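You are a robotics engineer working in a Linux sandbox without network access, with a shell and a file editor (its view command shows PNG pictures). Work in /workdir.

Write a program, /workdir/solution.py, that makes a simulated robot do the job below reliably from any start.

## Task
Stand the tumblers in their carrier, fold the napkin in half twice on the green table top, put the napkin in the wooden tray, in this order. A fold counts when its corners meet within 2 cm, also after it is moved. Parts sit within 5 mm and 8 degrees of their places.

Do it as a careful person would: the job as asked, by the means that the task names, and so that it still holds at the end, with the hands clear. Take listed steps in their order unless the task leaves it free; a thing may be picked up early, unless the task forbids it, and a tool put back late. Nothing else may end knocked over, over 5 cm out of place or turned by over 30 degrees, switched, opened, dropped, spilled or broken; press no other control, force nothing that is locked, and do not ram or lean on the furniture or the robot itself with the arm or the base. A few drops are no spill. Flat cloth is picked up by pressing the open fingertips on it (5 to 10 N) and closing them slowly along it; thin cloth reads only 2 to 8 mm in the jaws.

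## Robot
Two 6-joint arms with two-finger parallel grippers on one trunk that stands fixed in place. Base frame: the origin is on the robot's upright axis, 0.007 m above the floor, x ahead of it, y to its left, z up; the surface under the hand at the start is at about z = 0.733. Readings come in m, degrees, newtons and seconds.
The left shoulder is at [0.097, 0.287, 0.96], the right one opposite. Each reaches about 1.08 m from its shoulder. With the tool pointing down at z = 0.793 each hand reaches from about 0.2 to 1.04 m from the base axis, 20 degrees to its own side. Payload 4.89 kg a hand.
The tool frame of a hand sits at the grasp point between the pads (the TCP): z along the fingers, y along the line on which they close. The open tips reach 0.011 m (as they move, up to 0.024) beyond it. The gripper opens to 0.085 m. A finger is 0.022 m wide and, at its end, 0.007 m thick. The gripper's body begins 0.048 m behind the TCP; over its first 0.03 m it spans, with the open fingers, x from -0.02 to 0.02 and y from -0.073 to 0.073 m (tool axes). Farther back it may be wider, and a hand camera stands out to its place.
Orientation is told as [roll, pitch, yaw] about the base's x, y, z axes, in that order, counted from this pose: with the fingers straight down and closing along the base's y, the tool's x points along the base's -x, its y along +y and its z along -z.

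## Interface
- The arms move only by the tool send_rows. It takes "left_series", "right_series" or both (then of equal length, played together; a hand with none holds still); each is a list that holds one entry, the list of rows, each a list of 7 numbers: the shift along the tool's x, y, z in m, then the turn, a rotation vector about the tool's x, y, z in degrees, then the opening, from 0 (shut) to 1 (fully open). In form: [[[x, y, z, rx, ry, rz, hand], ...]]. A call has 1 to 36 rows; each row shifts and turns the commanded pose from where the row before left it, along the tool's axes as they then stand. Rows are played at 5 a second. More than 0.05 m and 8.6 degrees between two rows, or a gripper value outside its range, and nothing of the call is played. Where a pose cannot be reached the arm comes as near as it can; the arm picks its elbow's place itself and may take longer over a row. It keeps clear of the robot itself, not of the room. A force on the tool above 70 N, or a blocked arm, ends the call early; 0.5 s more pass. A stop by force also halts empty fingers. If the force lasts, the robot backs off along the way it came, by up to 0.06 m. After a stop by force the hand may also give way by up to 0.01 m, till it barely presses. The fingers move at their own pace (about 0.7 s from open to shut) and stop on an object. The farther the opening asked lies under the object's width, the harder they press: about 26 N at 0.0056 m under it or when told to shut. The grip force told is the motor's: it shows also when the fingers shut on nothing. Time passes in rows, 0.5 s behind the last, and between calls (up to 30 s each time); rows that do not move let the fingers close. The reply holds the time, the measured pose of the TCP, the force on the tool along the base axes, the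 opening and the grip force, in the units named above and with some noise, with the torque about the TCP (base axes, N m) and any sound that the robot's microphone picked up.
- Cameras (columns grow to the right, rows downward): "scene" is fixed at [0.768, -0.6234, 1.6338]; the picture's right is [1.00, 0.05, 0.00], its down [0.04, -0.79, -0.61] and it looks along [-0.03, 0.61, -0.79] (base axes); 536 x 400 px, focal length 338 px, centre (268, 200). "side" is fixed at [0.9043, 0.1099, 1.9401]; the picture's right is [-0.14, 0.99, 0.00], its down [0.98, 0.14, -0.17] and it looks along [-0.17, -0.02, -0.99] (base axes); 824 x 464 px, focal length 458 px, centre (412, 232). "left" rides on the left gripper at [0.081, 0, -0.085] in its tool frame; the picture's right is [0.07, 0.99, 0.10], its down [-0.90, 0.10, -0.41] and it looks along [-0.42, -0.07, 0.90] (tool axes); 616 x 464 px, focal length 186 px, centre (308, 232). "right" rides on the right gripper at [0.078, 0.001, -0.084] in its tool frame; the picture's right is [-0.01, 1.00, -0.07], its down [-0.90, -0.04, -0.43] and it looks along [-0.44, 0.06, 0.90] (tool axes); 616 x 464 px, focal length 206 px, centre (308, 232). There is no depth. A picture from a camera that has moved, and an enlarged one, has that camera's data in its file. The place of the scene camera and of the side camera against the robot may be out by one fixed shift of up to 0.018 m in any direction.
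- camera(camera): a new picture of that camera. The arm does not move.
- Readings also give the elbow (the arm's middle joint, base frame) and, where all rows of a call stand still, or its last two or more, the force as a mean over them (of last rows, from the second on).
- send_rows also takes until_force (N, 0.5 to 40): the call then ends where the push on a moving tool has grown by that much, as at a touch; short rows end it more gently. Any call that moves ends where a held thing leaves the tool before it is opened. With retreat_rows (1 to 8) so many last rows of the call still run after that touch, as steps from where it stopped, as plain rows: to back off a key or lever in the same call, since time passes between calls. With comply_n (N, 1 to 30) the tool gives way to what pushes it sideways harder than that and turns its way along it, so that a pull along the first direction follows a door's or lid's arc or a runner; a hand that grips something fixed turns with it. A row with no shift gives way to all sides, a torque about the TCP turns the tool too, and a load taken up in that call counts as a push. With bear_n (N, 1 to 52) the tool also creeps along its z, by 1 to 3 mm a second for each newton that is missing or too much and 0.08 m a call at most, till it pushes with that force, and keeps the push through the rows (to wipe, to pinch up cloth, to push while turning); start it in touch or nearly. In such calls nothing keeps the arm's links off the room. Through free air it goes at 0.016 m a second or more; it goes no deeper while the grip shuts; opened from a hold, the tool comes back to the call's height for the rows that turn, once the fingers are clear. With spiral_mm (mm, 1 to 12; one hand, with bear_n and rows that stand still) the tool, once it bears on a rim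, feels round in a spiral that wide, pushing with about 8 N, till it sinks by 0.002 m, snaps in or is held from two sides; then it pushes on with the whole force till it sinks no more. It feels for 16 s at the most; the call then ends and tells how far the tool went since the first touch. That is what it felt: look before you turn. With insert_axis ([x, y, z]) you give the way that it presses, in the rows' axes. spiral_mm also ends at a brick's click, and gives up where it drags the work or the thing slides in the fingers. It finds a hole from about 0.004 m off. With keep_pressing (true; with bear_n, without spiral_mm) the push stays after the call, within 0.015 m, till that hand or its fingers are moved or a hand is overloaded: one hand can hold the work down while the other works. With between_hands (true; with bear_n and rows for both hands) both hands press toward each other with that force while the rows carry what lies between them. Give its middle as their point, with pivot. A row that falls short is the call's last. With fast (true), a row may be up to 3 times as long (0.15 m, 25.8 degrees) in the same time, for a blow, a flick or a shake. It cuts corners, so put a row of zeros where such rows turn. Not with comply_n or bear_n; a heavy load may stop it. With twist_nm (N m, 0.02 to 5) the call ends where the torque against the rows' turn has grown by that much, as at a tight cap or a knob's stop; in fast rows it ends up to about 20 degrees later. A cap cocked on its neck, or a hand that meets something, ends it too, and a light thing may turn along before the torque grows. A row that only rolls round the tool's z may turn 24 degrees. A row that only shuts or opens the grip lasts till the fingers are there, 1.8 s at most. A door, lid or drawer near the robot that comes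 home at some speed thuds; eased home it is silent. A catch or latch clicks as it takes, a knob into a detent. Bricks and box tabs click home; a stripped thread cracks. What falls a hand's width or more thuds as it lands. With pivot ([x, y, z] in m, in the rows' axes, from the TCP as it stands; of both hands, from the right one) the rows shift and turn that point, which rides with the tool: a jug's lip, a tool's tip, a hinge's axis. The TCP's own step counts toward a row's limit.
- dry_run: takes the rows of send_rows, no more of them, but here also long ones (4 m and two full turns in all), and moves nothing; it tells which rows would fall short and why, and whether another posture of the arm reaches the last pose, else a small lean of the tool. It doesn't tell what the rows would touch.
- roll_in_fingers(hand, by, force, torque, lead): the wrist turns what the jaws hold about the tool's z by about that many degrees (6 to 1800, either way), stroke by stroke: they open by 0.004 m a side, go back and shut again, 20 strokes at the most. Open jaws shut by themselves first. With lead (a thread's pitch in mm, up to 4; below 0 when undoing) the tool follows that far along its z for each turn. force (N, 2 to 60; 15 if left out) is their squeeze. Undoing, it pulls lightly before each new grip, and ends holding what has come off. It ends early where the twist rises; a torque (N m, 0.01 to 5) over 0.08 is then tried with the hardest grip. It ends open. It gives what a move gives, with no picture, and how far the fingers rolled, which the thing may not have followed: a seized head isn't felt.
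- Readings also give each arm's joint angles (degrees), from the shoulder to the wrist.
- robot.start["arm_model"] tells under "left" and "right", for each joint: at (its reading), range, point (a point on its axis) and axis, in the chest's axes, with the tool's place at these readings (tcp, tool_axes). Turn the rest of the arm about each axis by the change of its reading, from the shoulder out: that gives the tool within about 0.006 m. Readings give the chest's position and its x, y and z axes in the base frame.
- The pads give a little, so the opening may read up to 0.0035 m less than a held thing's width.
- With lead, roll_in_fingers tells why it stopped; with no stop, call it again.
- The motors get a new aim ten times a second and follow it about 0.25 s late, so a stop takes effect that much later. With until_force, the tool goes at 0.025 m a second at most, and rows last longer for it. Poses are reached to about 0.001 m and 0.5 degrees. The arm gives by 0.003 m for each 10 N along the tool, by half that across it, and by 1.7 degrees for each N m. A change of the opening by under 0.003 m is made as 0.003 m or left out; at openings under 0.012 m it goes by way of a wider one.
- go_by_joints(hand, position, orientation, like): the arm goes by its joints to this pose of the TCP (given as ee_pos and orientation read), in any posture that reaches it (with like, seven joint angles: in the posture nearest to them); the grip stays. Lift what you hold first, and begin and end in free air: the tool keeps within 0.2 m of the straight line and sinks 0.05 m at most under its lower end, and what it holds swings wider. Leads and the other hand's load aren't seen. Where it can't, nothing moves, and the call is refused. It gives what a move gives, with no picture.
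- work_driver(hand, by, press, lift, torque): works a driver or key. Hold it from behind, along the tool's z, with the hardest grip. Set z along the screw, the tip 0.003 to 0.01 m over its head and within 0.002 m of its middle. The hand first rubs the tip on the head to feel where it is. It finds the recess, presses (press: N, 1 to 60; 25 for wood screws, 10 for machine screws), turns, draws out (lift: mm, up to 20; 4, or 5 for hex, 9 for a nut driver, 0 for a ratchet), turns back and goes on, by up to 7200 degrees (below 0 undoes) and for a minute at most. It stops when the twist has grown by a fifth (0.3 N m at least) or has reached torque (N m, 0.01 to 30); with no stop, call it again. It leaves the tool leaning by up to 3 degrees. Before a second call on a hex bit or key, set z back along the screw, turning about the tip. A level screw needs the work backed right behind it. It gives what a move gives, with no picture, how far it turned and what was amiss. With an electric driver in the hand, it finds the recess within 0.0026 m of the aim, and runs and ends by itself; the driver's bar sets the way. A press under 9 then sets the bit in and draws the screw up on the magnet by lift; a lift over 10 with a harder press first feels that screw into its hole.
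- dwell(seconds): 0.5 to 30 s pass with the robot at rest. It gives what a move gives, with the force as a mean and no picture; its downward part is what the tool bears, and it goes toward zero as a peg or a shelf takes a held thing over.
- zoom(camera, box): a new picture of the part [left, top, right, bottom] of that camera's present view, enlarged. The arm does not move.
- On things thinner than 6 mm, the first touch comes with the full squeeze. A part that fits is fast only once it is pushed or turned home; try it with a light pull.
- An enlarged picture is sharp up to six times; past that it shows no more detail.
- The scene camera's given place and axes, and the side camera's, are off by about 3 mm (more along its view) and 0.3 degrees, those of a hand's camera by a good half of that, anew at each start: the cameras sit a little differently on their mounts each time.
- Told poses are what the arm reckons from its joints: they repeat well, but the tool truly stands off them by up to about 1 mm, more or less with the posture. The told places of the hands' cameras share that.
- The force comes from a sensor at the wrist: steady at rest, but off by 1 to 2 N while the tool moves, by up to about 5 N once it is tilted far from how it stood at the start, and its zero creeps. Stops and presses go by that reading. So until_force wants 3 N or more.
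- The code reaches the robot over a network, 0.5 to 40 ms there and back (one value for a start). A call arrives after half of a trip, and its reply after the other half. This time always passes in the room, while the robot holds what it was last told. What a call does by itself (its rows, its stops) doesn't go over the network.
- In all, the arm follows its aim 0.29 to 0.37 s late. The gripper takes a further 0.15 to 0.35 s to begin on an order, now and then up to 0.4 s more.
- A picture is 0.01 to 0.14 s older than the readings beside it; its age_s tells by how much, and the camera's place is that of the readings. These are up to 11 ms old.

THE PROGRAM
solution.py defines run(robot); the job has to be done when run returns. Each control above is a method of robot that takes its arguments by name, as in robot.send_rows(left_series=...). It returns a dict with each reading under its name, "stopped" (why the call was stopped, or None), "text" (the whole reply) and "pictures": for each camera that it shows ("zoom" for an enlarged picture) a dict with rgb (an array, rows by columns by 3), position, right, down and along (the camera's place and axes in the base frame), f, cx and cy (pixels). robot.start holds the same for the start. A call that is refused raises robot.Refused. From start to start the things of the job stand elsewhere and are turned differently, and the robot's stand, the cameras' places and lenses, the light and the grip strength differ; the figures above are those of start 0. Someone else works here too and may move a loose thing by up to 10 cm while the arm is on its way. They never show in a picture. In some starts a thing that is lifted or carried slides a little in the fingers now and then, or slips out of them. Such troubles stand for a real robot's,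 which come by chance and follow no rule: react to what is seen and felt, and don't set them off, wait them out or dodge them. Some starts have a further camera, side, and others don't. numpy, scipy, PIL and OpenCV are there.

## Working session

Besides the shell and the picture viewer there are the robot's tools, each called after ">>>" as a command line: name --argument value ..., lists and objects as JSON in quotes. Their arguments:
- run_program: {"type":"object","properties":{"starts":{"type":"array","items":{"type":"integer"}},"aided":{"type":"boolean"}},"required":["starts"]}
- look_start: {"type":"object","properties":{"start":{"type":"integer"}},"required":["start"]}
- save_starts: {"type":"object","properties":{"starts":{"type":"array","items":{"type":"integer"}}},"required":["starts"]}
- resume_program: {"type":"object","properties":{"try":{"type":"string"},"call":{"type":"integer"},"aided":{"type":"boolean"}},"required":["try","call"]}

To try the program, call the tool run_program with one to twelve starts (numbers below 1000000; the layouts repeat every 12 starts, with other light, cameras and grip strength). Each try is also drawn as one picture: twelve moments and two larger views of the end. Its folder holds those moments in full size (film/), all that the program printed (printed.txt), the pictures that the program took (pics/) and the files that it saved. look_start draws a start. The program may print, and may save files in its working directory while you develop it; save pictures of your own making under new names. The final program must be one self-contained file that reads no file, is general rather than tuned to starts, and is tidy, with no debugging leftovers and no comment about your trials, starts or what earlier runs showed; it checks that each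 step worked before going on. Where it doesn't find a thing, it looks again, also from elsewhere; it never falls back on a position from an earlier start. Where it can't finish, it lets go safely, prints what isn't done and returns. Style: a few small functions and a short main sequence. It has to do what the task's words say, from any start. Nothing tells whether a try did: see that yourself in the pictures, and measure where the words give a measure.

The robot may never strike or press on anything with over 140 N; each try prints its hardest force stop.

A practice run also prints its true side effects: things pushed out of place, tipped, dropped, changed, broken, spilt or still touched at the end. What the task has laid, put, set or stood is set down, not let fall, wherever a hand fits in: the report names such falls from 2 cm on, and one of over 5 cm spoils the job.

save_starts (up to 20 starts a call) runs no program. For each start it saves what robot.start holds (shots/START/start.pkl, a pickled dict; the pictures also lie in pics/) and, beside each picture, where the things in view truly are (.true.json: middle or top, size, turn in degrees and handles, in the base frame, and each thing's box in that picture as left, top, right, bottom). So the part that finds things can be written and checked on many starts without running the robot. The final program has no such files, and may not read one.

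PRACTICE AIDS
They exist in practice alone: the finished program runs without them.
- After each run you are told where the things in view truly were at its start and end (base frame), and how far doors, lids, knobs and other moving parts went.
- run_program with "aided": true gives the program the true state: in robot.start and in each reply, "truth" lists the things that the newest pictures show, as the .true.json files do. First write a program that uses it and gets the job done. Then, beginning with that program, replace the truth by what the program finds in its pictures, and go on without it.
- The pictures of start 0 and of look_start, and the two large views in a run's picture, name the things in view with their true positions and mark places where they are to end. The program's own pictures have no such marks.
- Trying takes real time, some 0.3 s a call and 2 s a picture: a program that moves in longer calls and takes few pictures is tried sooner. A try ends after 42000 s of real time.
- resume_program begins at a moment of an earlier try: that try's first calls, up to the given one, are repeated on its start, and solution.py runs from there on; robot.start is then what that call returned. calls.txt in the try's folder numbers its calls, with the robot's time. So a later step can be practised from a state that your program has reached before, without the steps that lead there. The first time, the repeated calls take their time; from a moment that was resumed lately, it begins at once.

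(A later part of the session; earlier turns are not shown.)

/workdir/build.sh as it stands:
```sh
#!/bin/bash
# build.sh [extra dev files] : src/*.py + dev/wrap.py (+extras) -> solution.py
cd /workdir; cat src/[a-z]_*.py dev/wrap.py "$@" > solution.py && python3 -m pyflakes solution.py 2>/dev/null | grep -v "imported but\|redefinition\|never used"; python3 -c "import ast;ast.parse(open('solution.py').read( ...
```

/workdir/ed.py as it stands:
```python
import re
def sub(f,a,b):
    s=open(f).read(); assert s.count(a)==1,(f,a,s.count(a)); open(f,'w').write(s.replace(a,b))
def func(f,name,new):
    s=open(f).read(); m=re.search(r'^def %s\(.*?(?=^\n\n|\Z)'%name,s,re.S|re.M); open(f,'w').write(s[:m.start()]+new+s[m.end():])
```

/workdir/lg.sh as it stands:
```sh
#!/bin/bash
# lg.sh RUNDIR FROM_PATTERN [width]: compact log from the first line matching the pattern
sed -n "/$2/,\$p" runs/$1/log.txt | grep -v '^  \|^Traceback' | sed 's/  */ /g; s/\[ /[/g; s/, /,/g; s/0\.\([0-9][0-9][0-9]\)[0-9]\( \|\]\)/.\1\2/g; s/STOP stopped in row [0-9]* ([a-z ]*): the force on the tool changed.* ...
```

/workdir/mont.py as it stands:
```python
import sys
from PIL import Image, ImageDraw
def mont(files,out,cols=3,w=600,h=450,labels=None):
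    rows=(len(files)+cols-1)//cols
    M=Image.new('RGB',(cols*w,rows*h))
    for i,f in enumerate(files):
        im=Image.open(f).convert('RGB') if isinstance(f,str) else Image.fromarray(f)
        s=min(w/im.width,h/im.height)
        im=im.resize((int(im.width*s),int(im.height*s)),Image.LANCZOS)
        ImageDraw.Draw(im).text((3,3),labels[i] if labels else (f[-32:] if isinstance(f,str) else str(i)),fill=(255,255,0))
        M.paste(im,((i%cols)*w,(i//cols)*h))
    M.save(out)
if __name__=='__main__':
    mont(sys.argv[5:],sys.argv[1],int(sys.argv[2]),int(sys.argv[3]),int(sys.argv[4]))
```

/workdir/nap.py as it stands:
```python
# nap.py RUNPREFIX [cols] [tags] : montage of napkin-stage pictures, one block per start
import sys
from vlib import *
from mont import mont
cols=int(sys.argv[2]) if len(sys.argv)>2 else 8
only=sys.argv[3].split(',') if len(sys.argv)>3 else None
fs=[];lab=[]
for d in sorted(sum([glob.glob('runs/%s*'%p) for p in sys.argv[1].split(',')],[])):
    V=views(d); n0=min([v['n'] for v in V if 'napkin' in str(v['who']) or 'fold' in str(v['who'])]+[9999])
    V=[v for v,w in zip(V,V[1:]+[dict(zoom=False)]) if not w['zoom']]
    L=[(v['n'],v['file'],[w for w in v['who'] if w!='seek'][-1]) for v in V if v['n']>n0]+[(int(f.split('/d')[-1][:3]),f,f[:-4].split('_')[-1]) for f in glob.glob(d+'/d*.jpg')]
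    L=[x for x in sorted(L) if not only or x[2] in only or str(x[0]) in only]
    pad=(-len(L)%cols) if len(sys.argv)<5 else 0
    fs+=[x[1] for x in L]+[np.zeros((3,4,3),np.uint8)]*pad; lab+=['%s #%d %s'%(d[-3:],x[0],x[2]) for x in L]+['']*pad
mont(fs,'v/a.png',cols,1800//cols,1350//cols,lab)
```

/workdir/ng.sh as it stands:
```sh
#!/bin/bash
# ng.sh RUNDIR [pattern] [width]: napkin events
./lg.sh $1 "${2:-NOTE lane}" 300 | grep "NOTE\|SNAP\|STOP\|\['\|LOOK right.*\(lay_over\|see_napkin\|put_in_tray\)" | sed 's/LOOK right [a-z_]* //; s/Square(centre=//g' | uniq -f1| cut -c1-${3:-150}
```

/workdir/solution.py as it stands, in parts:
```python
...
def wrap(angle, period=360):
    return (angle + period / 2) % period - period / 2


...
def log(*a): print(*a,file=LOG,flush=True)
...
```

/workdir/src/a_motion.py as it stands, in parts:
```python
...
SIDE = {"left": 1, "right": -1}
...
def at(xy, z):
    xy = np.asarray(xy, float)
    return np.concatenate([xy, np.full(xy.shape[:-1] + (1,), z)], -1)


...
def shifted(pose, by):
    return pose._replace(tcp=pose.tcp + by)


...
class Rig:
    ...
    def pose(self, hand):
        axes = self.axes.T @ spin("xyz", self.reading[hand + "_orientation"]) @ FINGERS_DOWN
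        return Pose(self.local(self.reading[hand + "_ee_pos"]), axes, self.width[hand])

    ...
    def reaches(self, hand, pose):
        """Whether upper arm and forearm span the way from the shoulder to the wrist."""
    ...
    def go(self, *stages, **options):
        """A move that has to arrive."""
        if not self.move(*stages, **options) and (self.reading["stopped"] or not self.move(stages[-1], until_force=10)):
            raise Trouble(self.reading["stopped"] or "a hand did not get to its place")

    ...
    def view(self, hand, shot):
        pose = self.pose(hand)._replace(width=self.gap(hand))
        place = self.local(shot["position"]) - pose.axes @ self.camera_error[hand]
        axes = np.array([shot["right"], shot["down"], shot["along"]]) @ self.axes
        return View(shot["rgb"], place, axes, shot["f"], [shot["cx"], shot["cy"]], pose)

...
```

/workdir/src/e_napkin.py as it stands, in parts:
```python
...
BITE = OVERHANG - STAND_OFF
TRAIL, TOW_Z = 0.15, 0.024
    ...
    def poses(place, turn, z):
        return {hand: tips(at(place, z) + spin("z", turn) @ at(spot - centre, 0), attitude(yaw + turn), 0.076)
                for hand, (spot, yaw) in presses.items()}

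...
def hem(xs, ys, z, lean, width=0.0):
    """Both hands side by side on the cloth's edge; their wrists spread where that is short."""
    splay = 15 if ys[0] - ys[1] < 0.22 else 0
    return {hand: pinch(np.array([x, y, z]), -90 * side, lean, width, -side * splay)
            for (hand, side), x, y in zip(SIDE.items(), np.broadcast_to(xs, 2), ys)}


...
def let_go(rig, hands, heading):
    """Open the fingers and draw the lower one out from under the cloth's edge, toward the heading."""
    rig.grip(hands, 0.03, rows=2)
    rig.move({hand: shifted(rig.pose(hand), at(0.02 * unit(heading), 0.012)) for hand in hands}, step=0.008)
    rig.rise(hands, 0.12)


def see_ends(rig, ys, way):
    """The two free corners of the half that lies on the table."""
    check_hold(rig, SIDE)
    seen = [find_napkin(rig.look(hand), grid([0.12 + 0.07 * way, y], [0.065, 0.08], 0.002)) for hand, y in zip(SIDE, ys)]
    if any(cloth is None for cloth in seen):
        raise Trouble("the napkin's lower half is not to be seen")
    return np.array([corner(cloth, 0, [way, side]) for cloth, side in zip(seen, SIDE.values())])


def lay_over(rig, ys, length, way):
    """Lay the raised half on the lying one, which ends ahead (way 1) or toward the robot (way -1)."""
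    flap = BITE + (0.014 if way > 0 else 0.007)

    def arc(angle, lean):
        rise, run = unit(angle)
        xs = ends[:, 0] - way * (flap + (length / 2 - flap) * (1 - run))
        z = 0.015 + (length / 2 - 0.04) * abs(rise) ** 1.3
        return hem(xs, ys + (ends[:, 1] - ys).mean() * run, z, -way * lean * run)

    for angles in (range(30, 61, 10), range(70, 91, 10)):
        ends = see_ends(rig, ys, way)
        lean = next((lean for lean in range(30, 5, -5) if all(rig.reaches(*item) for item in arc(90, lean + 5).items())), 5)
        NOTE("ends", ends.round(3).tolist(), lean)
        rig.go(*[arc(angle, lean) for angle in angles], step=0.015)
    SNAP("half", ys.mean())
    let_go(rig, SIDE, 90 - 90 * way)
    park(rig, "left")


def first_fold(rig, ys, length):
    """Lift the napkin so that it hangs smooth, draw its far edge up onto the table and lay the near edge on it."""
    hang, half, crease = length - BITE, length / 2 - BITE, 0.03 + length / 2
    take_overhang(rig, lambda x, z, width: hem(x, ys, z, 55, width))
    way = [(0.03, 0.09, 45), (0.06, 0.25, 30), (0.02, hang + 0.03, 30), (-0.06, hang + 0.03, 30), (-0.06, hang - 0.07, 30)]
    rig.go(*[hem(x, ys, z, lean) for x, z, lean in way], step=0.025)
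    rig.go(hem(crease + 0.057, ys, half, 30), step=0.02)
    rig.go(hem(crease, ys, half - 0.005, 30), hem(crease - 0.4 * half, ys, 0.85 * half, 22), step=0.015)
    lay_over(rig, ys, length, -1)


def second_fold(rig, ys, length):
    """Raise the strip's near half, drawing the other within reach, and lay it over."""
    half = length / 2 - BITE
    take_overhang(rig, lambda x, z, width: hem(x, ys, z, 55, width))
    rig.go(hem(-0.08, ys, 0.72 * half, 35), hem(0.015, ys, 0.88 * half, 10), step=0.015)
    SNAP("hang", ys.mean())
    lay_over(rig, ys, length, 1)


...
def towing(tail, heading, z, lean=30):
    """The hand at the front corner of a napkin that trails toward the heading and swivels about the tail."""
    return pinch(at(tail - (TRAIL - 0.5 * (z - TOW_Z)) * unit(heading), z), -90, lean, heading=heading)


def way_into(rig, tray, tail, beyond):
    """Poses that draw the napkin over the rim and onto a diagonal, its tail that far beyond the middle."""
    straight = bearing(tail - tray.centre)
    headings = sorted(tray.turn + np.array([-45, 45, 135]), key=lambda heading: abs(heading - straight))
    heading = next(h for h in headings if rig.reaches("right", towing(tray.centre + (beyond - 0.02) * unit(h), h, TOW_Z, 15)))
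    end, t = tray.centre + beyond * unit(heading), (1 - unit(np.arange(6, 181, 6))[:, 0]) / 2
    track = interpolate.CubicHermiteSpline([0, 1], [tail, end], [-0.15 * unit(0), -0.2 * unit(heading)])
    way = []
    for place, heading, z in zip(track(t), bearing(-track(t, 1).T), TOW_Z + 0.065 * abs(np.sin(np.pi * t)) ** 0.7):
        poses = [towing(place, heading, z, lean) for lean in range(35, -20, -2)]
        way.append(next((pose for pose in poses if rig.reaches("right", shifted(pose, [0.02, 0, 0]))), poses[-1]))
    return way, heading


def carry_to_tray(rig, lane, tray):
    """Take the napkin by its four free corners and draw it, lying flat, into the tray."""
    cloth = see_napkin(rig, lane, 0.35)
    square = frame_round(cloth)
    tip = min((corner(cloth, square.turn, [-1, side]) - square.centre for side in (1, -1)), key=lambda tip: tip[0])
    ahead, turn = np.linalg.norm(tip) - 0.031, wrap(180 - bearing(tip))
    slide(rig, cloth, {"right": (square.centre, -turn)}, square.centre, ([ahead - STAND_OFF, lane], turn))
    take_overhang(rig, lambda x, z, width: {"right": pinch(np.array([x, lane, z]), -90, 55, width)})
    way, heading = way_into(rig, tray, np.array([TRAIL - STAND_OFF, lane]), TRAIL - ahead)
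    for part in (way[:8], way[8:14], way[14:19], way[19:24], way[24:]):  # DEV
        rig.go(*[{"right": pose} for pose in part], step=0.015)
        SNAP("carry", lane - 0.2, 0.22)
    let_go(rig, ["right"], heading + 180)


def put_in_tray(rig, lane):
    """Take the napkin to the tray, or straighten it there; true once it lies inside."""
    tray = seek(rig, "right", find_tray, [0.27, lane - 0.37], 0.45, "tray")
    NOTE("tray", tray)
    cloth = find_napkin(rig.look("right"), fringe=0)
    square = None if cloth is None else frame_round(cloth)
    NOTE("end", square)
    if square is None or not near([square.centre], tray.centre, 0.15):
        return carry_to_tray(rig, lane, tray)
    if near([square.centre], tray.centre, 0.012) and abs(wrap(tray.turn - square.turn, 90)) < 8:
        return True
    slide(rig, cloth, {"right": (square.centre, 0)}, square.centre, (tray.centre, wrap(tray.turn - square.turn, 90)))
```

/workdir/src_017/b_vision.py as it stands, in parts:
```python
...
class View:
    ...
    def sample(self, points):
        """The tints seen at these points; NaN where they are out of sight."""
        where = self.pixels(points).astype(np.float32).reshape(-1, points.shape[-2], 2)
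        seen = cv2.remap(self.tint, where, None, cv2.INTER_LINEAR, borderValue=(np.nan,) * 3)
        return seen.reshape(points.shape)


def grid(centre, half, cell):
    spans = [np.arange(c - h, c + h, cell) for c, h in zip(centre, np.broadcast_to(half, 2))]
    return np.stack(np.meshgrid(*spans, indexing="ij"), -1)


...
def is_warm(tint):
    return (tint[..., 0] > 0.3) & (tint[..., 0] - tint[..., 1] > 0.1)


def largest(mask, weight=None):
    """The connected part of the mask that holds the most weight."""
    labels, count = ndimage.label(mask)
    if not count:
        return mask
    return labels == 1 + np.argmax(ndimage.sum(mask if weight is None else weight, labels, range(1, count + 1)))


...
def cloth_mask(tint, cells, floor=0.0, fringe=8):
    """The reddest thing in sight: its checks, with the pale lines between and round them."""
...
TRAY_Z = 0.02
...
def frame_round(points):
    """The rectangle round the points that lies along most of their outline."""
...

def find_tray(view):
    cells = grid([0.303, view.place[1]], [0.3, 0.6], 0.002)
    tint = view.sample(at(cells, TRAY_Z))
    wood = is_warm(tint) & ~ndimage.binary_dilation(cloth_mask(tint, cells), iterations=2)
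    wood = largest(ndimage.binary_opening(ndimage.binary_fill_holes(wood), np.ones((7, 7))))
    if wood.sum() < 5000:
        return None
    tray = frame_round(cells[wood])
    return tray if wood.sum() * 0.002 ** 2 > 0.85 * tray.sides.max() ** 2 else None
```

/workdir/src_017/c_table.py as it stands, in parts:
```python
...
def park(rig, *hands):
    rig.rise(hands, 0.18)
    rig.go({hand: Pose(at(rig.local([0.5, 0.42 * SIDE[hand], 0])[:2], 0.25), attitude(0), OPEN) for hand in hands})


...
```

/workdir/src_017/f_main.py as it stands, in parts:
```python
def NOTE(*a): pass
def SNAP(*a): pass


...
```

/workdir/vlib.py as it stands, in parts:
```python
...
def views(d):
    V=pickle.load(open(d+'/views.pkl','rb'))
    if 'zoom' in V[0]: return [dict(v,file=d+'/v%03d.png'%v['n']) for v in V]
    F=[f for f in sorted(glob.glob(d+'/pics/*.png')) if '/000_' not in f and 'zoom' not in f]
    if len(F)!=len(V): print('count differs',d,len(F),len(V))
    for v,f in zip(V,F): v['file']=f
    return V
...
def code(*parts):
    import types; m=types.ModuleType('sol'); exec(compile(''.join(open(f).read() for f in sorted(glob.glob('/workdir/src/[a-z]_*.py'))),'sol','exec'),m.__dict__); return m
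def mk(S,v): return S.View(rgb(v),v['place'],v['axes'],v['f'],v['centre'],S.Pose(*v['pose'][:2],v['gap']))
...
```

View /workdir/v/a.png

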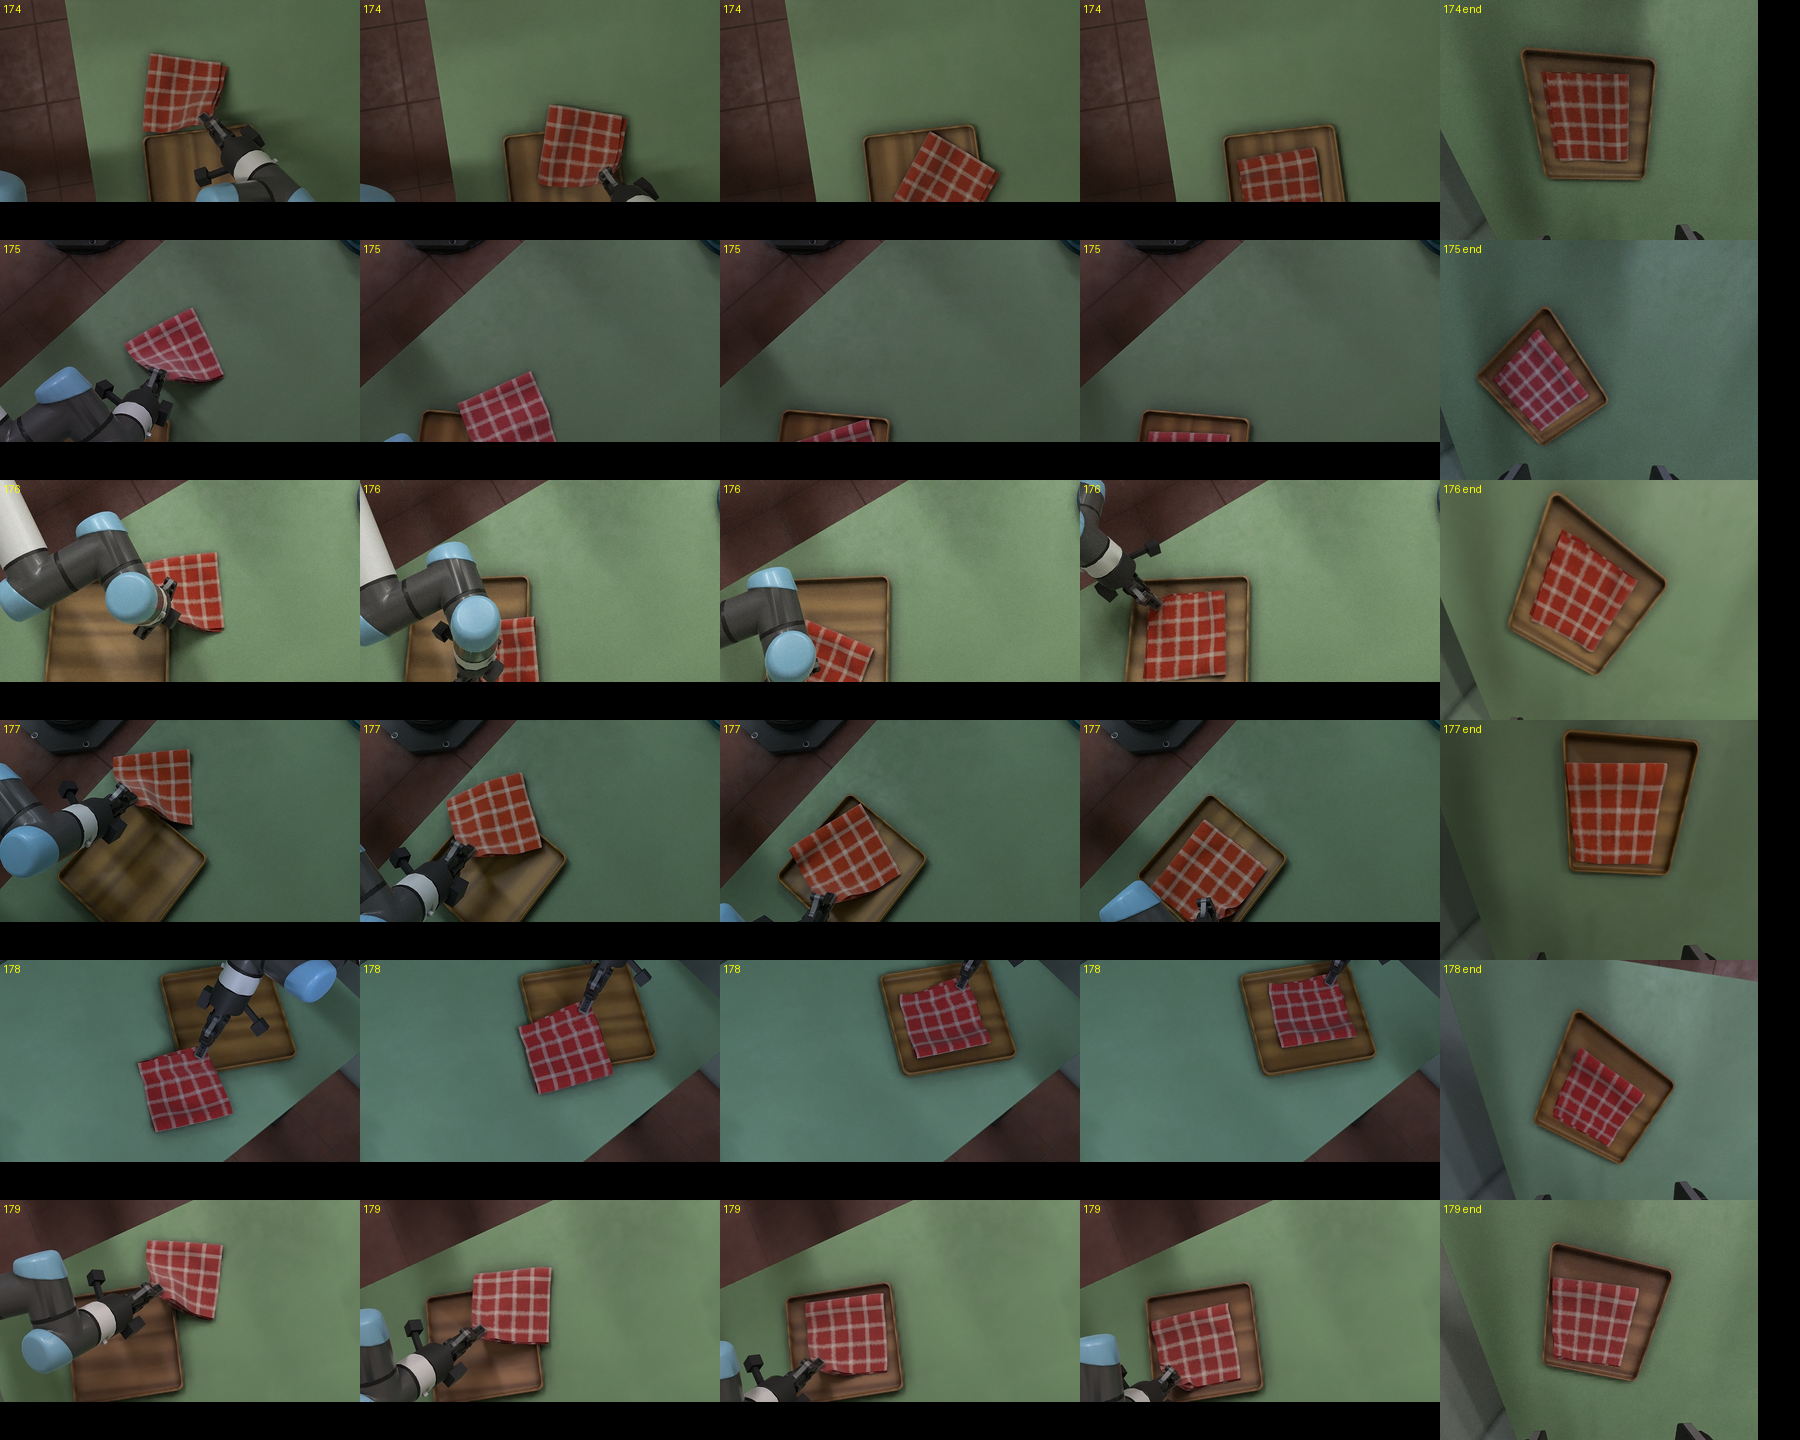

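```bash
cd /workdir && cp -r src src_018 && python3 - <<'E'
from ed import *
f='src/e_napkin.py'
func(f,'lay_over','''def lay_over(rig, ys, way):
    """Lay the raised half on the lying one, which ends ahead (way 1) or toward the robot (way -1)."""
    for short in (0.05, 0):
        ends = see_ends(rig, ys, way)
        xs, ys = ends[:, 0] - way * (BITE + 0.009 + short), ys + (ends[:, 1] - ys).mean()
        stages = [hem(xs, ys, 0.015 + 0.9 * short, -way * lean) for lean in range(30, 0, -2)]
        NOTE("ends", ends.round(3).tolist())
        rig.go(first_in_reach(rig, stages), step=0.012)
    NOTE("lean", np.degrees(np.arcsin(rig.pose("left").axes[0, 2])).round())
    SNAP("half", ys.mean())
    let_go(rig, SIDE, 90 - 90 * way)
    park(rig, "left")
''')
sub(f,'def see_ends(','''def first_in_reach(rig, stages):
    """The first of these stages that the hands reach with some way to spare, or else the last."""
    return next((stage for stage in stages if all(rig.reaches(hand, shifted(pose, [0.02, 0, 0])) for hand, pose in stage.items())), stages[-1])


def see_ends(''')
sub(f,'''hem(crease, ys, half - 0.005, 30), hem(crease - 0.4 * half, ys, 0.85 * half, 22), step=0.015)
    lay_over(rig, ys, length, -1)''','''hem(crease, ys, half - 0.005, 30), hem(crease - 0.3 * half, ys, 0.72 * half, 22), step=0.015)
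    lay_over(rig, ys, -1)''')
sub(f,'hem(0.015, ys, 0.88 * half, 10)','hem(0.04, ys, 0.85 * half, 5)')
sub(f,'''    SNAP("hang", ys.mean())
    lay_over(rig, ys, length, 1)''','''    lay_over(rig, ys, 1)''')
sub(f,'0.5 * (z - TOW_Z)','0.65 * (z - TOW_Z)')
sub(f,'TRAIL - ahead)','TRAIL - ahead + 0.016)')
sub(f,'''        poses = [towing(place, heading, z, lean) for lean in range(35, -20, -2)]
        way.append(next((pose for pose in poses if rig.reaches("right", shifted(pose, [0.02, 0, 0]))), poses[-1]))
''','''        way.append(first_in_reach(rig, [{"right": towing(place, heading, z, lean)} for lean in range(35, -20, -2)]))
''')
sub(f,'''    for part in (way[:8], way[8:14], way[14:19], way[19:24], way[24:]):  # DEV
        rig.go(*[{"right": pose} for pose in part], step=0.015)
        SNAP("carry", lane - 0.2, 0.22)
''','''    rig.go(*way, step=0.015)
''')
func('src/b_vision.py','find_tray','''def find_tray(view):
    cells = grid([0.303, view.place[1]], [0.3, 0.6], 0.002)
    tint = view.sample(at(cells, TRAY_Z))
    wood = is_warm(tint) & ~ndimage.binary_dilation(cloth_mask(tint, cells, fringe=0), iterations=2)
    wood = largest(ndimage.binary_opening(wood, np.ones((5, 5))))
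    tray = frame_round(cells[wood]) if wood.sum() > 2000 else None
    return tray if tray and tray.sides.min() > max(0.18, 0.92 * tray.sides.max()) else None
''')
E
python3 - <<'E'
from vlib import *
S=code()
for d in sorted(glob.glob('runs/01[78]*')):
    out=[]
    for v in views(d):
        if v['zoom'] and 'put_in_tray' in v['who'] and 'see_napkin' not in v['who']:
            t=S.find_tray(mk(S,v)); T=v['truth']['wooden tray']
            out.append(None if t is None else (((t.centre-T[0]['centre'][:2])*1000).round().astype(int).tolist() if T else t.centre.round(3).tolist(),float(t.turn)))
    print(d[-3:],out[:5])
E
```

```text
168 [([-1, 1], -12.75), ([-1, 0], -13.0)]
169 [([0, 1], -3.25), ([0, 1], -3.5), ([0.204, -0.271], -3.5), ([0, 1], -3.5), ([0, 1], -3.25)]
170 [([-1, 1], 27.75), ([0, 1], 27.75)]
171 [([0, 0], 6.75), ([0, 0], 6.75)]
172 [([-1, 1], -33.75), ([-1, 0], -33.5)]
173 [([1, -1], 23.0), ([1, -1], 23.0)]
174 [([-1, 0], -3.0), ([-2, 0], -3.0), ([-1, 0], -3.0)]
175 [([-1, 2], 41.0), ([-1, 3], 41.25), ([-1, 2], 41.0)]
176 [([-1, 0], -30.25), ([-1, 0], -30.25), ([-1, 0], -30.25)]
177 [([1, 0], 0.25), ([1, 0], 0.25), ([2, -1], 0.25), ([1, 0], 0.5), ([2, 0], 0.25)]
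178 [([-1, 1], -27.75), ([-1, 0], -28.0), ([-1, 1], -27.75)]
179 [([0, 1], -16.5), ([0, 1], -16.75), ([0, 1], -16.5), ([1, 2], -16.75), ([0, 1], -16.5)]
```

```bash
cd /workdir && python3 - <<'E'
from ed import *
sub('src/e_napkin.py','tray.centre, 0.012) and abs(wrap(tray.turn - square.turn, 90)) < 8','tray.centre, 0.005) and abs(wrap(tray.turn - square.turn, 90)) < 6')
E
./build.sh; cat > final.sh <<'E'
#!/bin/bash
# final.sh : clean solution.py (dev hooks stripped)
cd /workdir; cat src/[a-z]_*.py | grep -v '^ *\(def \)\?\(NOTE\|SNAP\)(' | python3 -c "
import sys,re; s=sys.stdin.read(); s=re.sub(r'\n{4,}','\n\n\n',s).rstrip()+'\n'; compile(s,'s','exec'); open('solution.py','w').write(s)"; wc -l solution.py
E
chmod +x final.sh; cat > folds.py <<'E'
# folds.py RUNPREFIX : corner spread (mm) after each stage, from aided logs
import sys,re,glob,numpy as np
for d in sorted(glob.glob('runs/%s*'%sys.argv[1])):
    L=open(d+'/log.txt').read().split('\n'); out=[]; want=None
    for l in L:
        m=re.search(r'NAP (\[.*)',l); P=np.array(eval(m.group(1))) if m else None
        if l.startswith('NOTE lean'): lean=l.split()[-1]
        if l.startswith('NOTE ends'): ends=np.array(eval(l[10:]))*1000
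        if 'SNAP half' in l: want=1
        elif want and P is not None and 'see_napkin' in l:
            want=None
            if np.ptp(P[:,1])>200: out.append('F1 L%s R%s'%((P[0]-P[3])[:2].tolist(),(P[1]-P[2])[:2].tolist()))
            else: out.append('F2 lean%s x-seen%s y%s'%(lean,(P[:,0]-round(ends[1,0])).tolist(),(P[:,1]-P[1,1]).tolist()))
        if l.startswith('NOTE tray'): tray=[float(x) for x in re.findall(r'-?\d+\.\d*',l)]
        if l.startswith('NOTE end ') and 'None' not in l:
            e=np.array([float(x) for x in re.findall(r'-?\d+\.\d*',l)])-tray
            if abs(e[1])<.15: out.append('T(%d,%d,%d)'%(e[0]*1e3,e[1]*1e3,(e[2]+45)%90-45))
        if 'TROUBLE' in l and 'F1' in str(out): out.append(l[13:40])
        if P is not None: last=P
    print(d[-3:],*out,'END spread %.0f'%np.linalg.norm(last[:,None]-last,axis=2).max())
E
```

```text
(no output)
```

>>> run_program --starts '[180,181,182,183,184,185,187,189]' --aided true

```text
start 180: the program ran to its end; ended at 360 s after 233 calls; force stops 0; side effects: none; picture: runs/019_start180/film.png
truly, at the start (base frame, m): tumbler carrier middle [0.947, 0.45, 0.79], turned -45.0 degrees; steel tea tumbler middle [0.661, 0.309, 0.767], turned -81.0 degrees; steel tea tumbler middle [0.639, 0.391, 0.767], turned -85.0 degrees; steel tea tumbler middle [0.693, 0.631, 0.767], turned -56.0 degrees; steel tea tumbler middle [0.759, 0.311, 0.767], turned -90.0 degrees; steel tea tumbler middle [0.645, 0.514, 0.767], turned -174.0 degrees; steel tea tumbler middle [0.777, 0.533, 0.767], turned -83.0 degrees; napkin middle [0.823, 0.071, 0.734], its own corners [[0.645, 0.248, 0.733], [0.644, -0.104, 0.733], [1.001, -0.105, 0.733], [1.002, 0.247, 0.733]], 100% lying open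; green table top top [0.938, 0.091, 0.733], turned -90.0 degrees; tea tray top [0.808, -0.297, 0.738], turned -103.0 degrees; wooden tray middle [0.808, -0.297, 0.744], turned -103.0 degrees
truly, at the end (base frame, m): tumbler carrier middle [0.946, 0.45, 0.79], turned -45.0 degrees; steel tea tumbler middle [0.929, 0.389, 0.771], turned -40.0 degrees; steel tea tumbler middle [0.884, 0.433, 0.771], turned -133.0 degrees; steel tea tumbler middle [0.961, 0.51, 0.771], turned -103.0 degrees; steel tea tumbler middle [0.99, 0.407, 0.771], turned -48.0 degrees; steel tea tumbler middle [0.9, 0.495, 0.771], turned -176.0 degrees; steel tea tumbler middle [1.007, 0.466, 0.771], turned -100.0 degrees; napkin middle [0.808, -0.3, 0.742], its own corners [[0.873, -0.392, 0.742], [0.876, -0.4, 0.742], [0.877, -0.402, 0.738], [0.867, -0.395, 0.744]], 26% lying open; green table top top [0.938, 0.091, 0.733], turned -90.0 degrees; tea tray top [0.808, -0.297, 0.738], turned -103.0 degrees; wooden tray middle [0.808, -0.297, 0.744], turned -103.0 degrees

start 181: the program ran to its end; ended at 420 s after 274 calls; force stops 0; side effects: none; picture: runs/019_start181/film.png
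truly, at the start (base frame, m): tumbler carrier middle [0.914, 0.455, 0.805], turned -90.0 degrees; steel tea tumbler middle [0.657, 0.364, 0.783], turned -159.0 degrees; steel tea tumbler middle [0.599, 0.458, 0.783], turned 98.0 degrees; steel tea tumbler middle [0.778, 0.408, 0.783], turned 81.0 degrees; steel tea tumbler middle [0.811, 0.652, 0.783], turned 14.0 degrees; steel tea tumbler middle [0.664, 0.607, 0.783], turned -93.0 degrees; steel tea tumbler middle [0.691, 0.534, 0.783], turned -154.0 degrees; napkin middle [0.855, 0.113, 0.749], its own corners [[0.662, 0.272, 0.749], [0.693, -0.079, 0.749], [1.049, -0.047, 0.749], [1.017, 0.304, 0.749]], 100% lying open; green table top top [0.961, 0.136, 0.748], turned -84.0 degrees; tea tray top [0.843, -0.249, 0.753], turned -88.0 degrees
truly, at the end (base frame, m): tumbler carrier middle [0.915, 0.456, 0.805], turned -90.0 degrees; steel tea tumbler middle [0.915, 0.391, 0.787], turned -123.0 degrees; steel tea tumbler middle [0.859, 0.423, 0.787], turned -179.0 degrees; steel tea tumbler middle [0.971, 0.488, 0.787], turned -39.0 degrees; steel tea tumbler middle [0.971, 0.422, 0.787], turned 133.0 degrees; steel tea tumbler middle [0.858, 0.488, 0.787], turned -95.0 degrees; steel tea tumbler middle [0.915, 0.521, 0.787], turned -178.0 degrees; napkin middle [0.843, -0.251, 0.757], its own corners [[0.922, -0.323, 0.756], [0.93, -0.328, 0.755], [0.929, -0.33, 0.754], [0.922, -0.327, 0.76]], 26% lying open; green table top top [0.961, 0.136, 0.748], turned -84.0 degrees; tea tray top [0.843, -0.249, 0.753], turned -88.0 degrees
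Looking again, because a hand did not get to its place.

start 182: the program ran to its end; ended at 374 s after 245 calls; force stops 0; side effects: none; picture: runs/019_start182/film.png
truly, at the start (base frame, m): tumbler carrier middle [0.897, 0.402, 0.806], turned 96.0 degrees; steel tea tumbler middle [0.632, 0.297, 0.782], turned 51.0 degrees; steel tea tumbler middle [0.633, 0.41, 0.782], turned -87.0 degrees; steel tea tumbler middle [0.596, 0.617, 0.782], turned -85.0 degrees; steel tea tumbler middle [0.712, 0.308, 0.782], turned 178.0 degrees; steel tea tumbler middle [0.717, 0.458, 0.782], turned -83.0 degrees; steel tea tumbler middle [0.707, 0.575, 0.782], turned 101.0 degrees; napkin middle [0.817, 0.068, 0.747], its own corners [[0.622, 0.226, 0.747], [0.655, -0.125, 0.747], [1.011, -0.091, 0.747], [0.978, 0.26, 0.747]], 100% lying open; green table top top [0.944, 0.088, 0.746], turned -85.0 degrees; tea tray top [0.897, -0.291, 0.751], turned -57.0 degrees
truly, at the end (base frame, m): tumbler carrier middle [0.897, 0.402, 0.806], turned 96.0 degrees; steel tea tumbler middle [0.904, 0.335, 0.786], turned 94.0 degrees; steel tea tumbler middle [0.842, 0.363, 0.786], turned -86.0 degrees; steel tea tumbler middle [0.838, 0.429, 0.786], turned -114.0 degrees; steel tea tumbler middle [0.952, 0.441, 0.786], turned 83.0 degrees; steel tea tumbler middle [0.957, 0.374, 0.786], turned 32.0 degrees; steel tea tumbler middle [0.892, 0.469, 0.786], turned 59.0 degrees; napkin middle [0.894, -0.291, 0.755], its own corners [[0.868, -0.398, 0.754], [0.88, -0.406, 0.754], [0.874, -0.413, 0.751], [0.862, -0.399, 0.755]], 26% lying open; green table top top [0.944, 0.088, 0.746], turned -85.0 degrees; tea tray top [0.897, -0.291, 0.751], turned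 -57.0 degrees

start 183: the program ran to its end; ended at 355 s after 233 calls; force stops 0; side effects: none; picture: runs/019_start183/film.png
truly, at the start (base frame, m): tumbler carrier middle [0.892, 0.333, 0.792], turned -178.0 degrees; steel tea tumbler middle [0.654, 0.296, 0.77], turned 33.0 degrees; steel tea tumbler middle [0.694, 0.414, 0.77], turned -177.0 degrees; steel tea tumbler middle [0.617, 0.432, 0.77], turned -35.0 degrees; steel tea tumbler middle [0.721, 0.251, 0.77], turned -113.0 degrees; steel tea tumbler middle [0.736, 0.344, 0.77], turned -83.0 degrees; steel tea tumbler middle [0.818, 0.57, 0.77], turned 51.0 degrees; napkin middle [0.802, 0.025, 0.739], its own corners [[0.624, 0.186, 0.736], [0.647, -0.171, 0.739], [0.9, 0.051, 0.738], [0.981, 0.191, 0.736]], 83% lying open; green table top top [0.925, 0.015, 0.736], turned -89.0 degrees; tea tray top [0.859, -0.317, 0.741], turned -82.0 degrees
truly, at the end (base frame, m): tumbler carrier middle [0.891, 0.332, 0.792], turned -178.0 degrees; steel tea tumbler middle [0.861, 0.277, 0.774], turned 44.0 degrees; steel tea tumbler middle [0.857, 0.384, 0.774], turned 172.0 degrees; steel tea tumbler middle [0.828, 0.328, 0.774], turned -101.0 degrees; steel tea tumbler middle [0.923, 0.281, 0.774], turned -41.0 degrees; steel tea tumbler middle [0.953, 0.335, 0.774], turned -28.0 degrees; steel tea tumbler middle [0.919, 0.386, 0.774], turned -20.0 degrees; napkin middle [0.859, -0.315, 0.746], its own corners [[0.796, -0.402, 0.744], [0.788, -0.412, 0.745], [0.787, -0.415, 0.744], [0.785, -0.397, 0.745]], 26% lying open; green table top top [0.925, 0.015, 0.736], turned -89.0 degrees; tea tray top [0.859, -0.317, 0.741], turned -82.0 degrees; wooden tray middle [0.859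, -0.317, 0.747], turned -82.0 degrees

start 184: the program ran to its end; ended at 416 s after 269 calls; force stops 0; side effects: none; picture: runs/019_start184/film.png
truly, at the start (base frame, m): tumbler carrier middle [0.889, 0.51, 0.793], turned -154.0 degrees; steel tea tumbler middle [0.633, 0.362, 0.771], turned 144.0 degrees; steel tea tumbler middle [0.612, 0.457, 0.771], turned -107.0 degrees; steel tea tumbler middle [0.6, 0.536, 0.771], turned -78.0 degrees; steel tea tumbler middle [0.736, 0.363, 0.771], turned -72.0 degrees; steel tea tumbler middle [0.691, 0.477, 0.771], turned 61.0 degrees; steel tea tumbler middle [0.727, 0.593, 0.771], turned -2.0 degrees; napkin middle [0.88, 0.134, 0.737], its own corners [[0.688, 0.294, 0.737], [0.717, -0.057, 0.737], [1.073, -0.026, 0.737], [1.043, 0.325, 0.737]], 100% lying open; green table top top [0.941, 0.15, 0.736], turned -86.0 degrees; tea tray top [0.815, -0.229, 0.741], turned -120.0 degrees; wooden tray middle [0.815, -0.229, 0.746], turned -120.0 degrees
truly, at the end (base frame, m): tumbler carrier middle [0.89, 0.51, 0.793], turned -154.0 degrees; steel tea tumbler middle [0.885, 0.446, 0.775], turned 179.0 degrees; steel tea tumbler middle [0.838, 0.545, 0.775], turned -106.0 degrees; steel tea tumbler middle [0.832, 0.482, 0.775], turned -151.0 degrees; steel tea tumbler middle [0.943, 0.474, 0.775], turned -133.0 degrees; steel tea tumbler middle [0.896, 0.573, 0.775], turned 13.0 degrees; steel tea tumbler middle [0.948, 0.539, 0.775], turned -116.0 degrees; napkin middle [0.818, -0.23, 0.743], its own corners [[0.844, -0.342, 0.743], [0.852, -0.343, 0.742], [0.848, -0.346, 0.741], [0.843, -0.344, 0.747]], 27% lying open; green table top top [0.941, 0.15, 0.736], turned -86.0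 degrees; tea tray top [0.815, -0.229, 0.741], turned -120.0 degrees; wooden tray middle [0.815, -0.229, 0.746], turned -120.0 degrees
Looking again, because stopped in row 5 (left hand): the held thing left the tool; the commanded pose is now the measured one.

start 185: the program ran to its end; ended at 368 s after 243 calls; force stops 0; side effects: none; picture: runs/019_start185/film.png
truly, at the start (base frame, m): tumbler carrier middle [0.938, 0.168, 0.794], turned -67.0 degrees; steel tea tumbler middle [0.669, 0.13, 0.772], turned 163.0 degrees; steel tea tumbler middle [0.694, 0.471, 0.772], turned 13.0 degrees; steel tea tumbler middle [0.697, 0.291, 0.772], turned -92.0 degrees; steel tea tumbler middle [0.91, 0.381, 0.772], turned -127.0 degrees; steel tea tumbler middle [0.766, 0.174, 0.772], turned -95.0 degrees; steel tea tumbler middle [0.814, 0.369, 0.772], turned -83.0 degrees; napkin middle [0.791, -0.124, 0.741], its own corners [[0.645, 0.073, 0.739], [0.604, -0.278, 0.739], [0.959, -0.312, 0.746], [0.845, 0.016, 0.742]], 86% lying open; green table top top [0.92, -0.137, 0.738], turned -97.0 degrees; tea tray top [0.837, -0.527, 0.743], turned -74.0 degrees
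truly, at the end (base frame, m): tumbler carrier middle [0.937, 0.176, 0.794], turned -68.0 degrees; steel tea tumbler middle [0.96, 0.12, 0.776], turned -145.0 degrees; steel tea tumbler middle [0.876, 0.185, 0.776], turned 13.0 degrees; steel tea tumbler middle [0.913, 0.234, 0.776], turned -104.0 degrees; steel tea tumbler middle [0.975, 0.225, 0.776], turned -176.0 degrees; steel tea tumbler middle [0.998, 0.169, 0.776], turned -120.0 degrees; steel tea tumbler middle [0.9, 0.128, 0.776], turned -73.0 degrees; napkin middle [0.841, -0.526, 0.748], its own corners [[0.792, -0.626, 0.746], [0.791, -0.632, 0.745], [0.785, -0.637, 0.744], [0.777, -0.62, 0.744]], 26% lying open; green table top top [0.92, -0.137, 0.738], turned -97.0 degrees; tea tray top [0.837, -0.527, 0.743], turned -74.0 degrees; wooden tray middle [0.837, -0.527, 0.749], turned -74.0 degrees

start 187: the program ran to its end; ended at 376 s after 251 calls; force stops 0; side effects: none; picture: runs/019_start187/film.png
truly, at the start (base frame, m): tumbler carrier middle [0.942, 0.331, 0.792], turned 148.0 degrees; steel tea tumbler middle [0.672, 0.128, 0.768], turned -131.0 degrees; steel tea tumbler middle [0.719, 0.492, 0.768], turned 36.0 degrees; steel tea tumbler middle [0.669, 0.22, 0.768], turned -150.0 degrees; steel tea tumbler middle [0.791, 0.148, 0.768], turned -135.0 degrees; steel tea tumbler middle [0.737, 0.361, 0.768], turned 99.0 degrees; steel tea tumbler middle [0.926, 0.158, 0.768], turned 81.0 degrees; napkin middle [0.855, -0.132, 0.732], its own corners [[0.686, 0.052, 0.732], [0.668, -0.299, 0.732], [1.025, -0.317, 0.732], [1.042, 0.036, 0.732]], 99% lying open; green table top top [0.953, -0.121, 0.731], turned -93.0 degrees; tea tray top [0.878, -0.514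, 0.736], turned -53.0 degrees
truly, at the end (base frame, m): tumbler carrier middle [0.943, 0.33, 0.792], turned 148.0 degrees; steel tea tumbler middle [0.886, 0.368, 0.772], turned -89.0 degrees; steel tea tumbler middle [0.947, 0.397, 0.772], turned -6.0 degrees; steel tea tumbler middle [0.881, 0.299, 0.772], turned -132.0 degrees; steel tea tumbler middle [0.938, 0.263, 0.772], turned -98.0 degrees; steel tea tumbler middle [1.004, 0.361, 0.772], turned 82.0 degrees; steel tea tumbler middle [0.999, 0.294, 0.772], turned 119.0 degrees; napkin middle [0.876, -0.508, 0.741], its own corners [[0.864, -0.617, 0.741], [0.867, -0.627, 0.741], [0.864, -0.63, 0.737], [0.857, -0.616, 0.742]], 27% lying open; green table top top [0.953, -0.121, 0.731], turned -93.0 degrees; tea tray top [0.878, -0.514, 0.736], turned -53.0 degrees

start 189: the program ran to its end; ended at 367 s after 246 calls; force stops 0; side effects: none; picture: runs/019_start189/film.png
truly, at the start (base frame, m): tumbler carrier middle [0.967, 0.445, 0.803], turned -25.0 degrees; steel tea tumbler middle [0.643, 0.311, 0.781], turned 165.0 degrees; steel tea tumbler middle [0.606, 0.411, 0.781], turned 111.0 degrees; steel tea tumbler middle [0.602, 0.532, 0.781], turned -131.0 degrees; steel tea tumbler middle [0.785, 0.323, 0.781], turned -82.0 degrees; steel tea tumbler middle [0.666, 0.569, 0.781], turned -8.0 degrees; steel tea tumbler middle [0.778, 0.464, 0.781], turned -12.0 degrees; napkin middle [0.815, 0.099, 0.749], its own corners [[0.639, 0.258, 0.747], [0.666, -0.094, 0.747], [0.797, -0.003, 0.747], [0.995, 0.277, 0.76]], 82% lying open; green table top top [0.95, 0.105, 0.746], turned -86.0 degrees; tea tray top [0.809, -0.239, 0.751], turned -85.0 degrees; wooden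 tray middle [0.809, -0.239, 0.757], turned -85.0 degrees
truly, at the end (base frame, m): tumbler carrier middle [0.97, 0.446, 0.803], turned -25.0 degrees; steel tea tumbler middle [0.977, 0.384, 0.784], turned -159.0 degrees; steel tea tumbler middle [0.92, 0.41, 0.784], turned 110.0 degrees; steel tea tumbler middle [0.915, 0.472, 0.784], turned -88.0 degrees; steel tea tumbler middle [1.022, 0.483, 0.784], turned -51.0 degrees; steel tea tumbler middle [0.965, 0.508, 0.784], turned -44.0 degrees; steel tea tumbler middle [1.027, 0.418, 0.784], turned -12.0 degrees; napkin middle [0.812, -0.241, 0.754], its own corners [[0.896, -0.301, 0.754], [0.898, -0.31, 0.753], [0.9, -0.318, 0.752], [0.895, -0.32, 0.757]], 25% lying open; green table top top [0.95, 0.105, 0.746], turned -86.0 degrees; tea tray top [0.809, -0.239, 0.751], turned -85.0 degrees; wooden tray middle [0.809, -0.239, 0.757], turned -85.0 degrees
```

```bash
cd /workdir && python3 folds.py 019; for s in 182 183 185 189; do ./ng.sh 019_start$s "NOTE lane" 110 | grep -A4 "see_ends.*,1[0-9][0-9]\]" | tail -5 | grep -v gaps| sed 's/[a-z_]* see_ends NAP//';  ./ng.sh 019_start$s "NOTE lane" 110 | grep "SNAP half" | tail -1; done;  ./lg.sh 019_start181 "#1 " 260 | grep -v LOOK | grep -B3 "TROUBLE"; python3 nap.py 019_start182,019_start183,019_start189 6 half,see_ends,see_napkin >/dev/null; python3 - <<'E'
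from vlib import *
from mont import mont
fs=[];lab=[]
for s in (182,183,185,189):
    d='runs/019_start%d'%s; V=views(d)
    c=sorted(glob.glob(d+'/d*half.jpg')); n=int(c[-1].split('/d')[-1][:3])
    fs+=[cv2.imread([v for v in V if v['n']<n][-1]['file'])[60:360,108:508,::-1],c[-1],cv2.imread([v for v in V if v['n']>n and v['zoom']][1]['file'])[:,:,::-1],cv2.imread([v for v in V if v['zoom']][-1]['file'])[:,:,::-1]]; lab+=[str(s)]*4
mont(fs,'v/a.png',4,450,338,lab)
E
```

```text
180 F1 L[4, 3] R[3, 0] F2 lean-27.0 x-seen[0, 2, 3, -2] y[7, 0, -2, 3] T(0,-1,1) END spread 14
181 F1 L[6, 2] R[5, 1] F2 lean-13.0 x-seen[4, 4, 4, 1] y[4, 0, -4, -1] a hand did not get to its p T(4,-10,4) T(1,0,0) END spread 10
182 F1 L[6, 1] R[8, -1] F2 lean-19.0 x-seen[-5, 3, 3, -7] y[-5, 0, -8, -9] T(8,-2,-3) T(0,-1,0) END spread 20
183 F1 L[11, 7] R[1, 2] F2 lean-29.0 x-seen[-3, 0, 3, -10] y[7, 0, -1, -2] T(3,0,-1) END spread 18
184 F1 L[2, -2] R[7, -3] F2 lean-16.0 x-seen[2, 6, 4, 2] y[-4, 0, -7, -6] T(2,0,0) END spread 10
185 F1 L[17, 6] R[10, 3] F2 lean-20.0 x-seen[-1, 3, 5, -8] y[4, 0, -10, -11] T(12,-3,-4) T(-1,-2,0) END spread 19
187 F1 L[5, 4] R[4, 1] F2 lean-23.0 x-seen[-1, 4, 5, -5] y[3, 0, -4, -1] T(8,-2,-3) T(1,1,0) END spread 17
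189 F1 L[15, 1] R[13, 1] F2 lean-20.0 x-seen[6, 3, 4, 1] y[8, 0, -12, -9] T(-3,-10,6) T(2,-2,0) END spread 19
#178  [[39,-35,151],[208,-32,2],[208,-40,1],[39,-41,150]]
NOTE ends [[0.219,0.137],[0.211,-0.039]]
#181  [[141,-37,73],[208,-32,2],[208,-40,1],[140,-43,72]]
NOTE ends [[0.213,0.139],[0.207,-0.041]]
#183 SNAP half NAP [[185,-37,29],[210,-33,2],[210,-41,1],[183,-43,28]]
#177  [[39,-59,153],[206,-63,3],[209,-64,3],[39,-70,148]]
NOTE ends [[0.217,0.109],[0.209,-0.067]]
#180  [[139,-55,72],[206,-63,3],[209,-64,3],[137,-65,68]]
NOTE ends [[0.209,0.11],[0.209,-0.066]]
#182 SNAP half NAP [[189,-55,29],[210,-63,7],[213,-64,2],[187,-66,26]]
#177  [[39,-153,150],[210,-159,1],[212,-169,0],[39,-169,146]]
NOTE ends [[0.223,0.01],[0.215,-0.168]]
#180  [[144,-153,72],[210,-159,1],[212,-169,0],[143,-169,69]]
NOTE ends [[0.215,0.009],[0.215,-0.169]]
#182 SNAP half NAP [[192,-154,30],[218,-157,5],[221,-167,0],[191,-170,27]]
#178  [[38,6,160],[198,-4,2],[201,-17,1],[37,-12,157]]
NOTE ends [[0.213,0.16],[0.197,-0.018]]
#181  [[131,3,83],[198,-4,2],[201,-17,1],[130,-15,81]]
NOTE ends [[0.205,0.161],[0.197,-0.019]]
#183 SNAP half NAP [[178,3,39],[200,-8,2],[200,-20,1],[178,-15,37]]
#225 t349.3 put_in_tray/carry_to_tray/take_overhang r [-.018 .077 .022] F[0.8,-0.4,0.4] w.020 
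#226 t350.6 put_in_tray/carry_to_tray/take_overhang r [-.023 0.077 .020] F[2.9,-0.4,8.5] w.003 
#227 t351.5 put_in_tray/carry_to_tray/take_overhang {'until_force': 10} r [-.024 .076 .020] F[3.3,-0.2,16.6] w.003 
NOTE TROUBLE a hand did not get to its place
```

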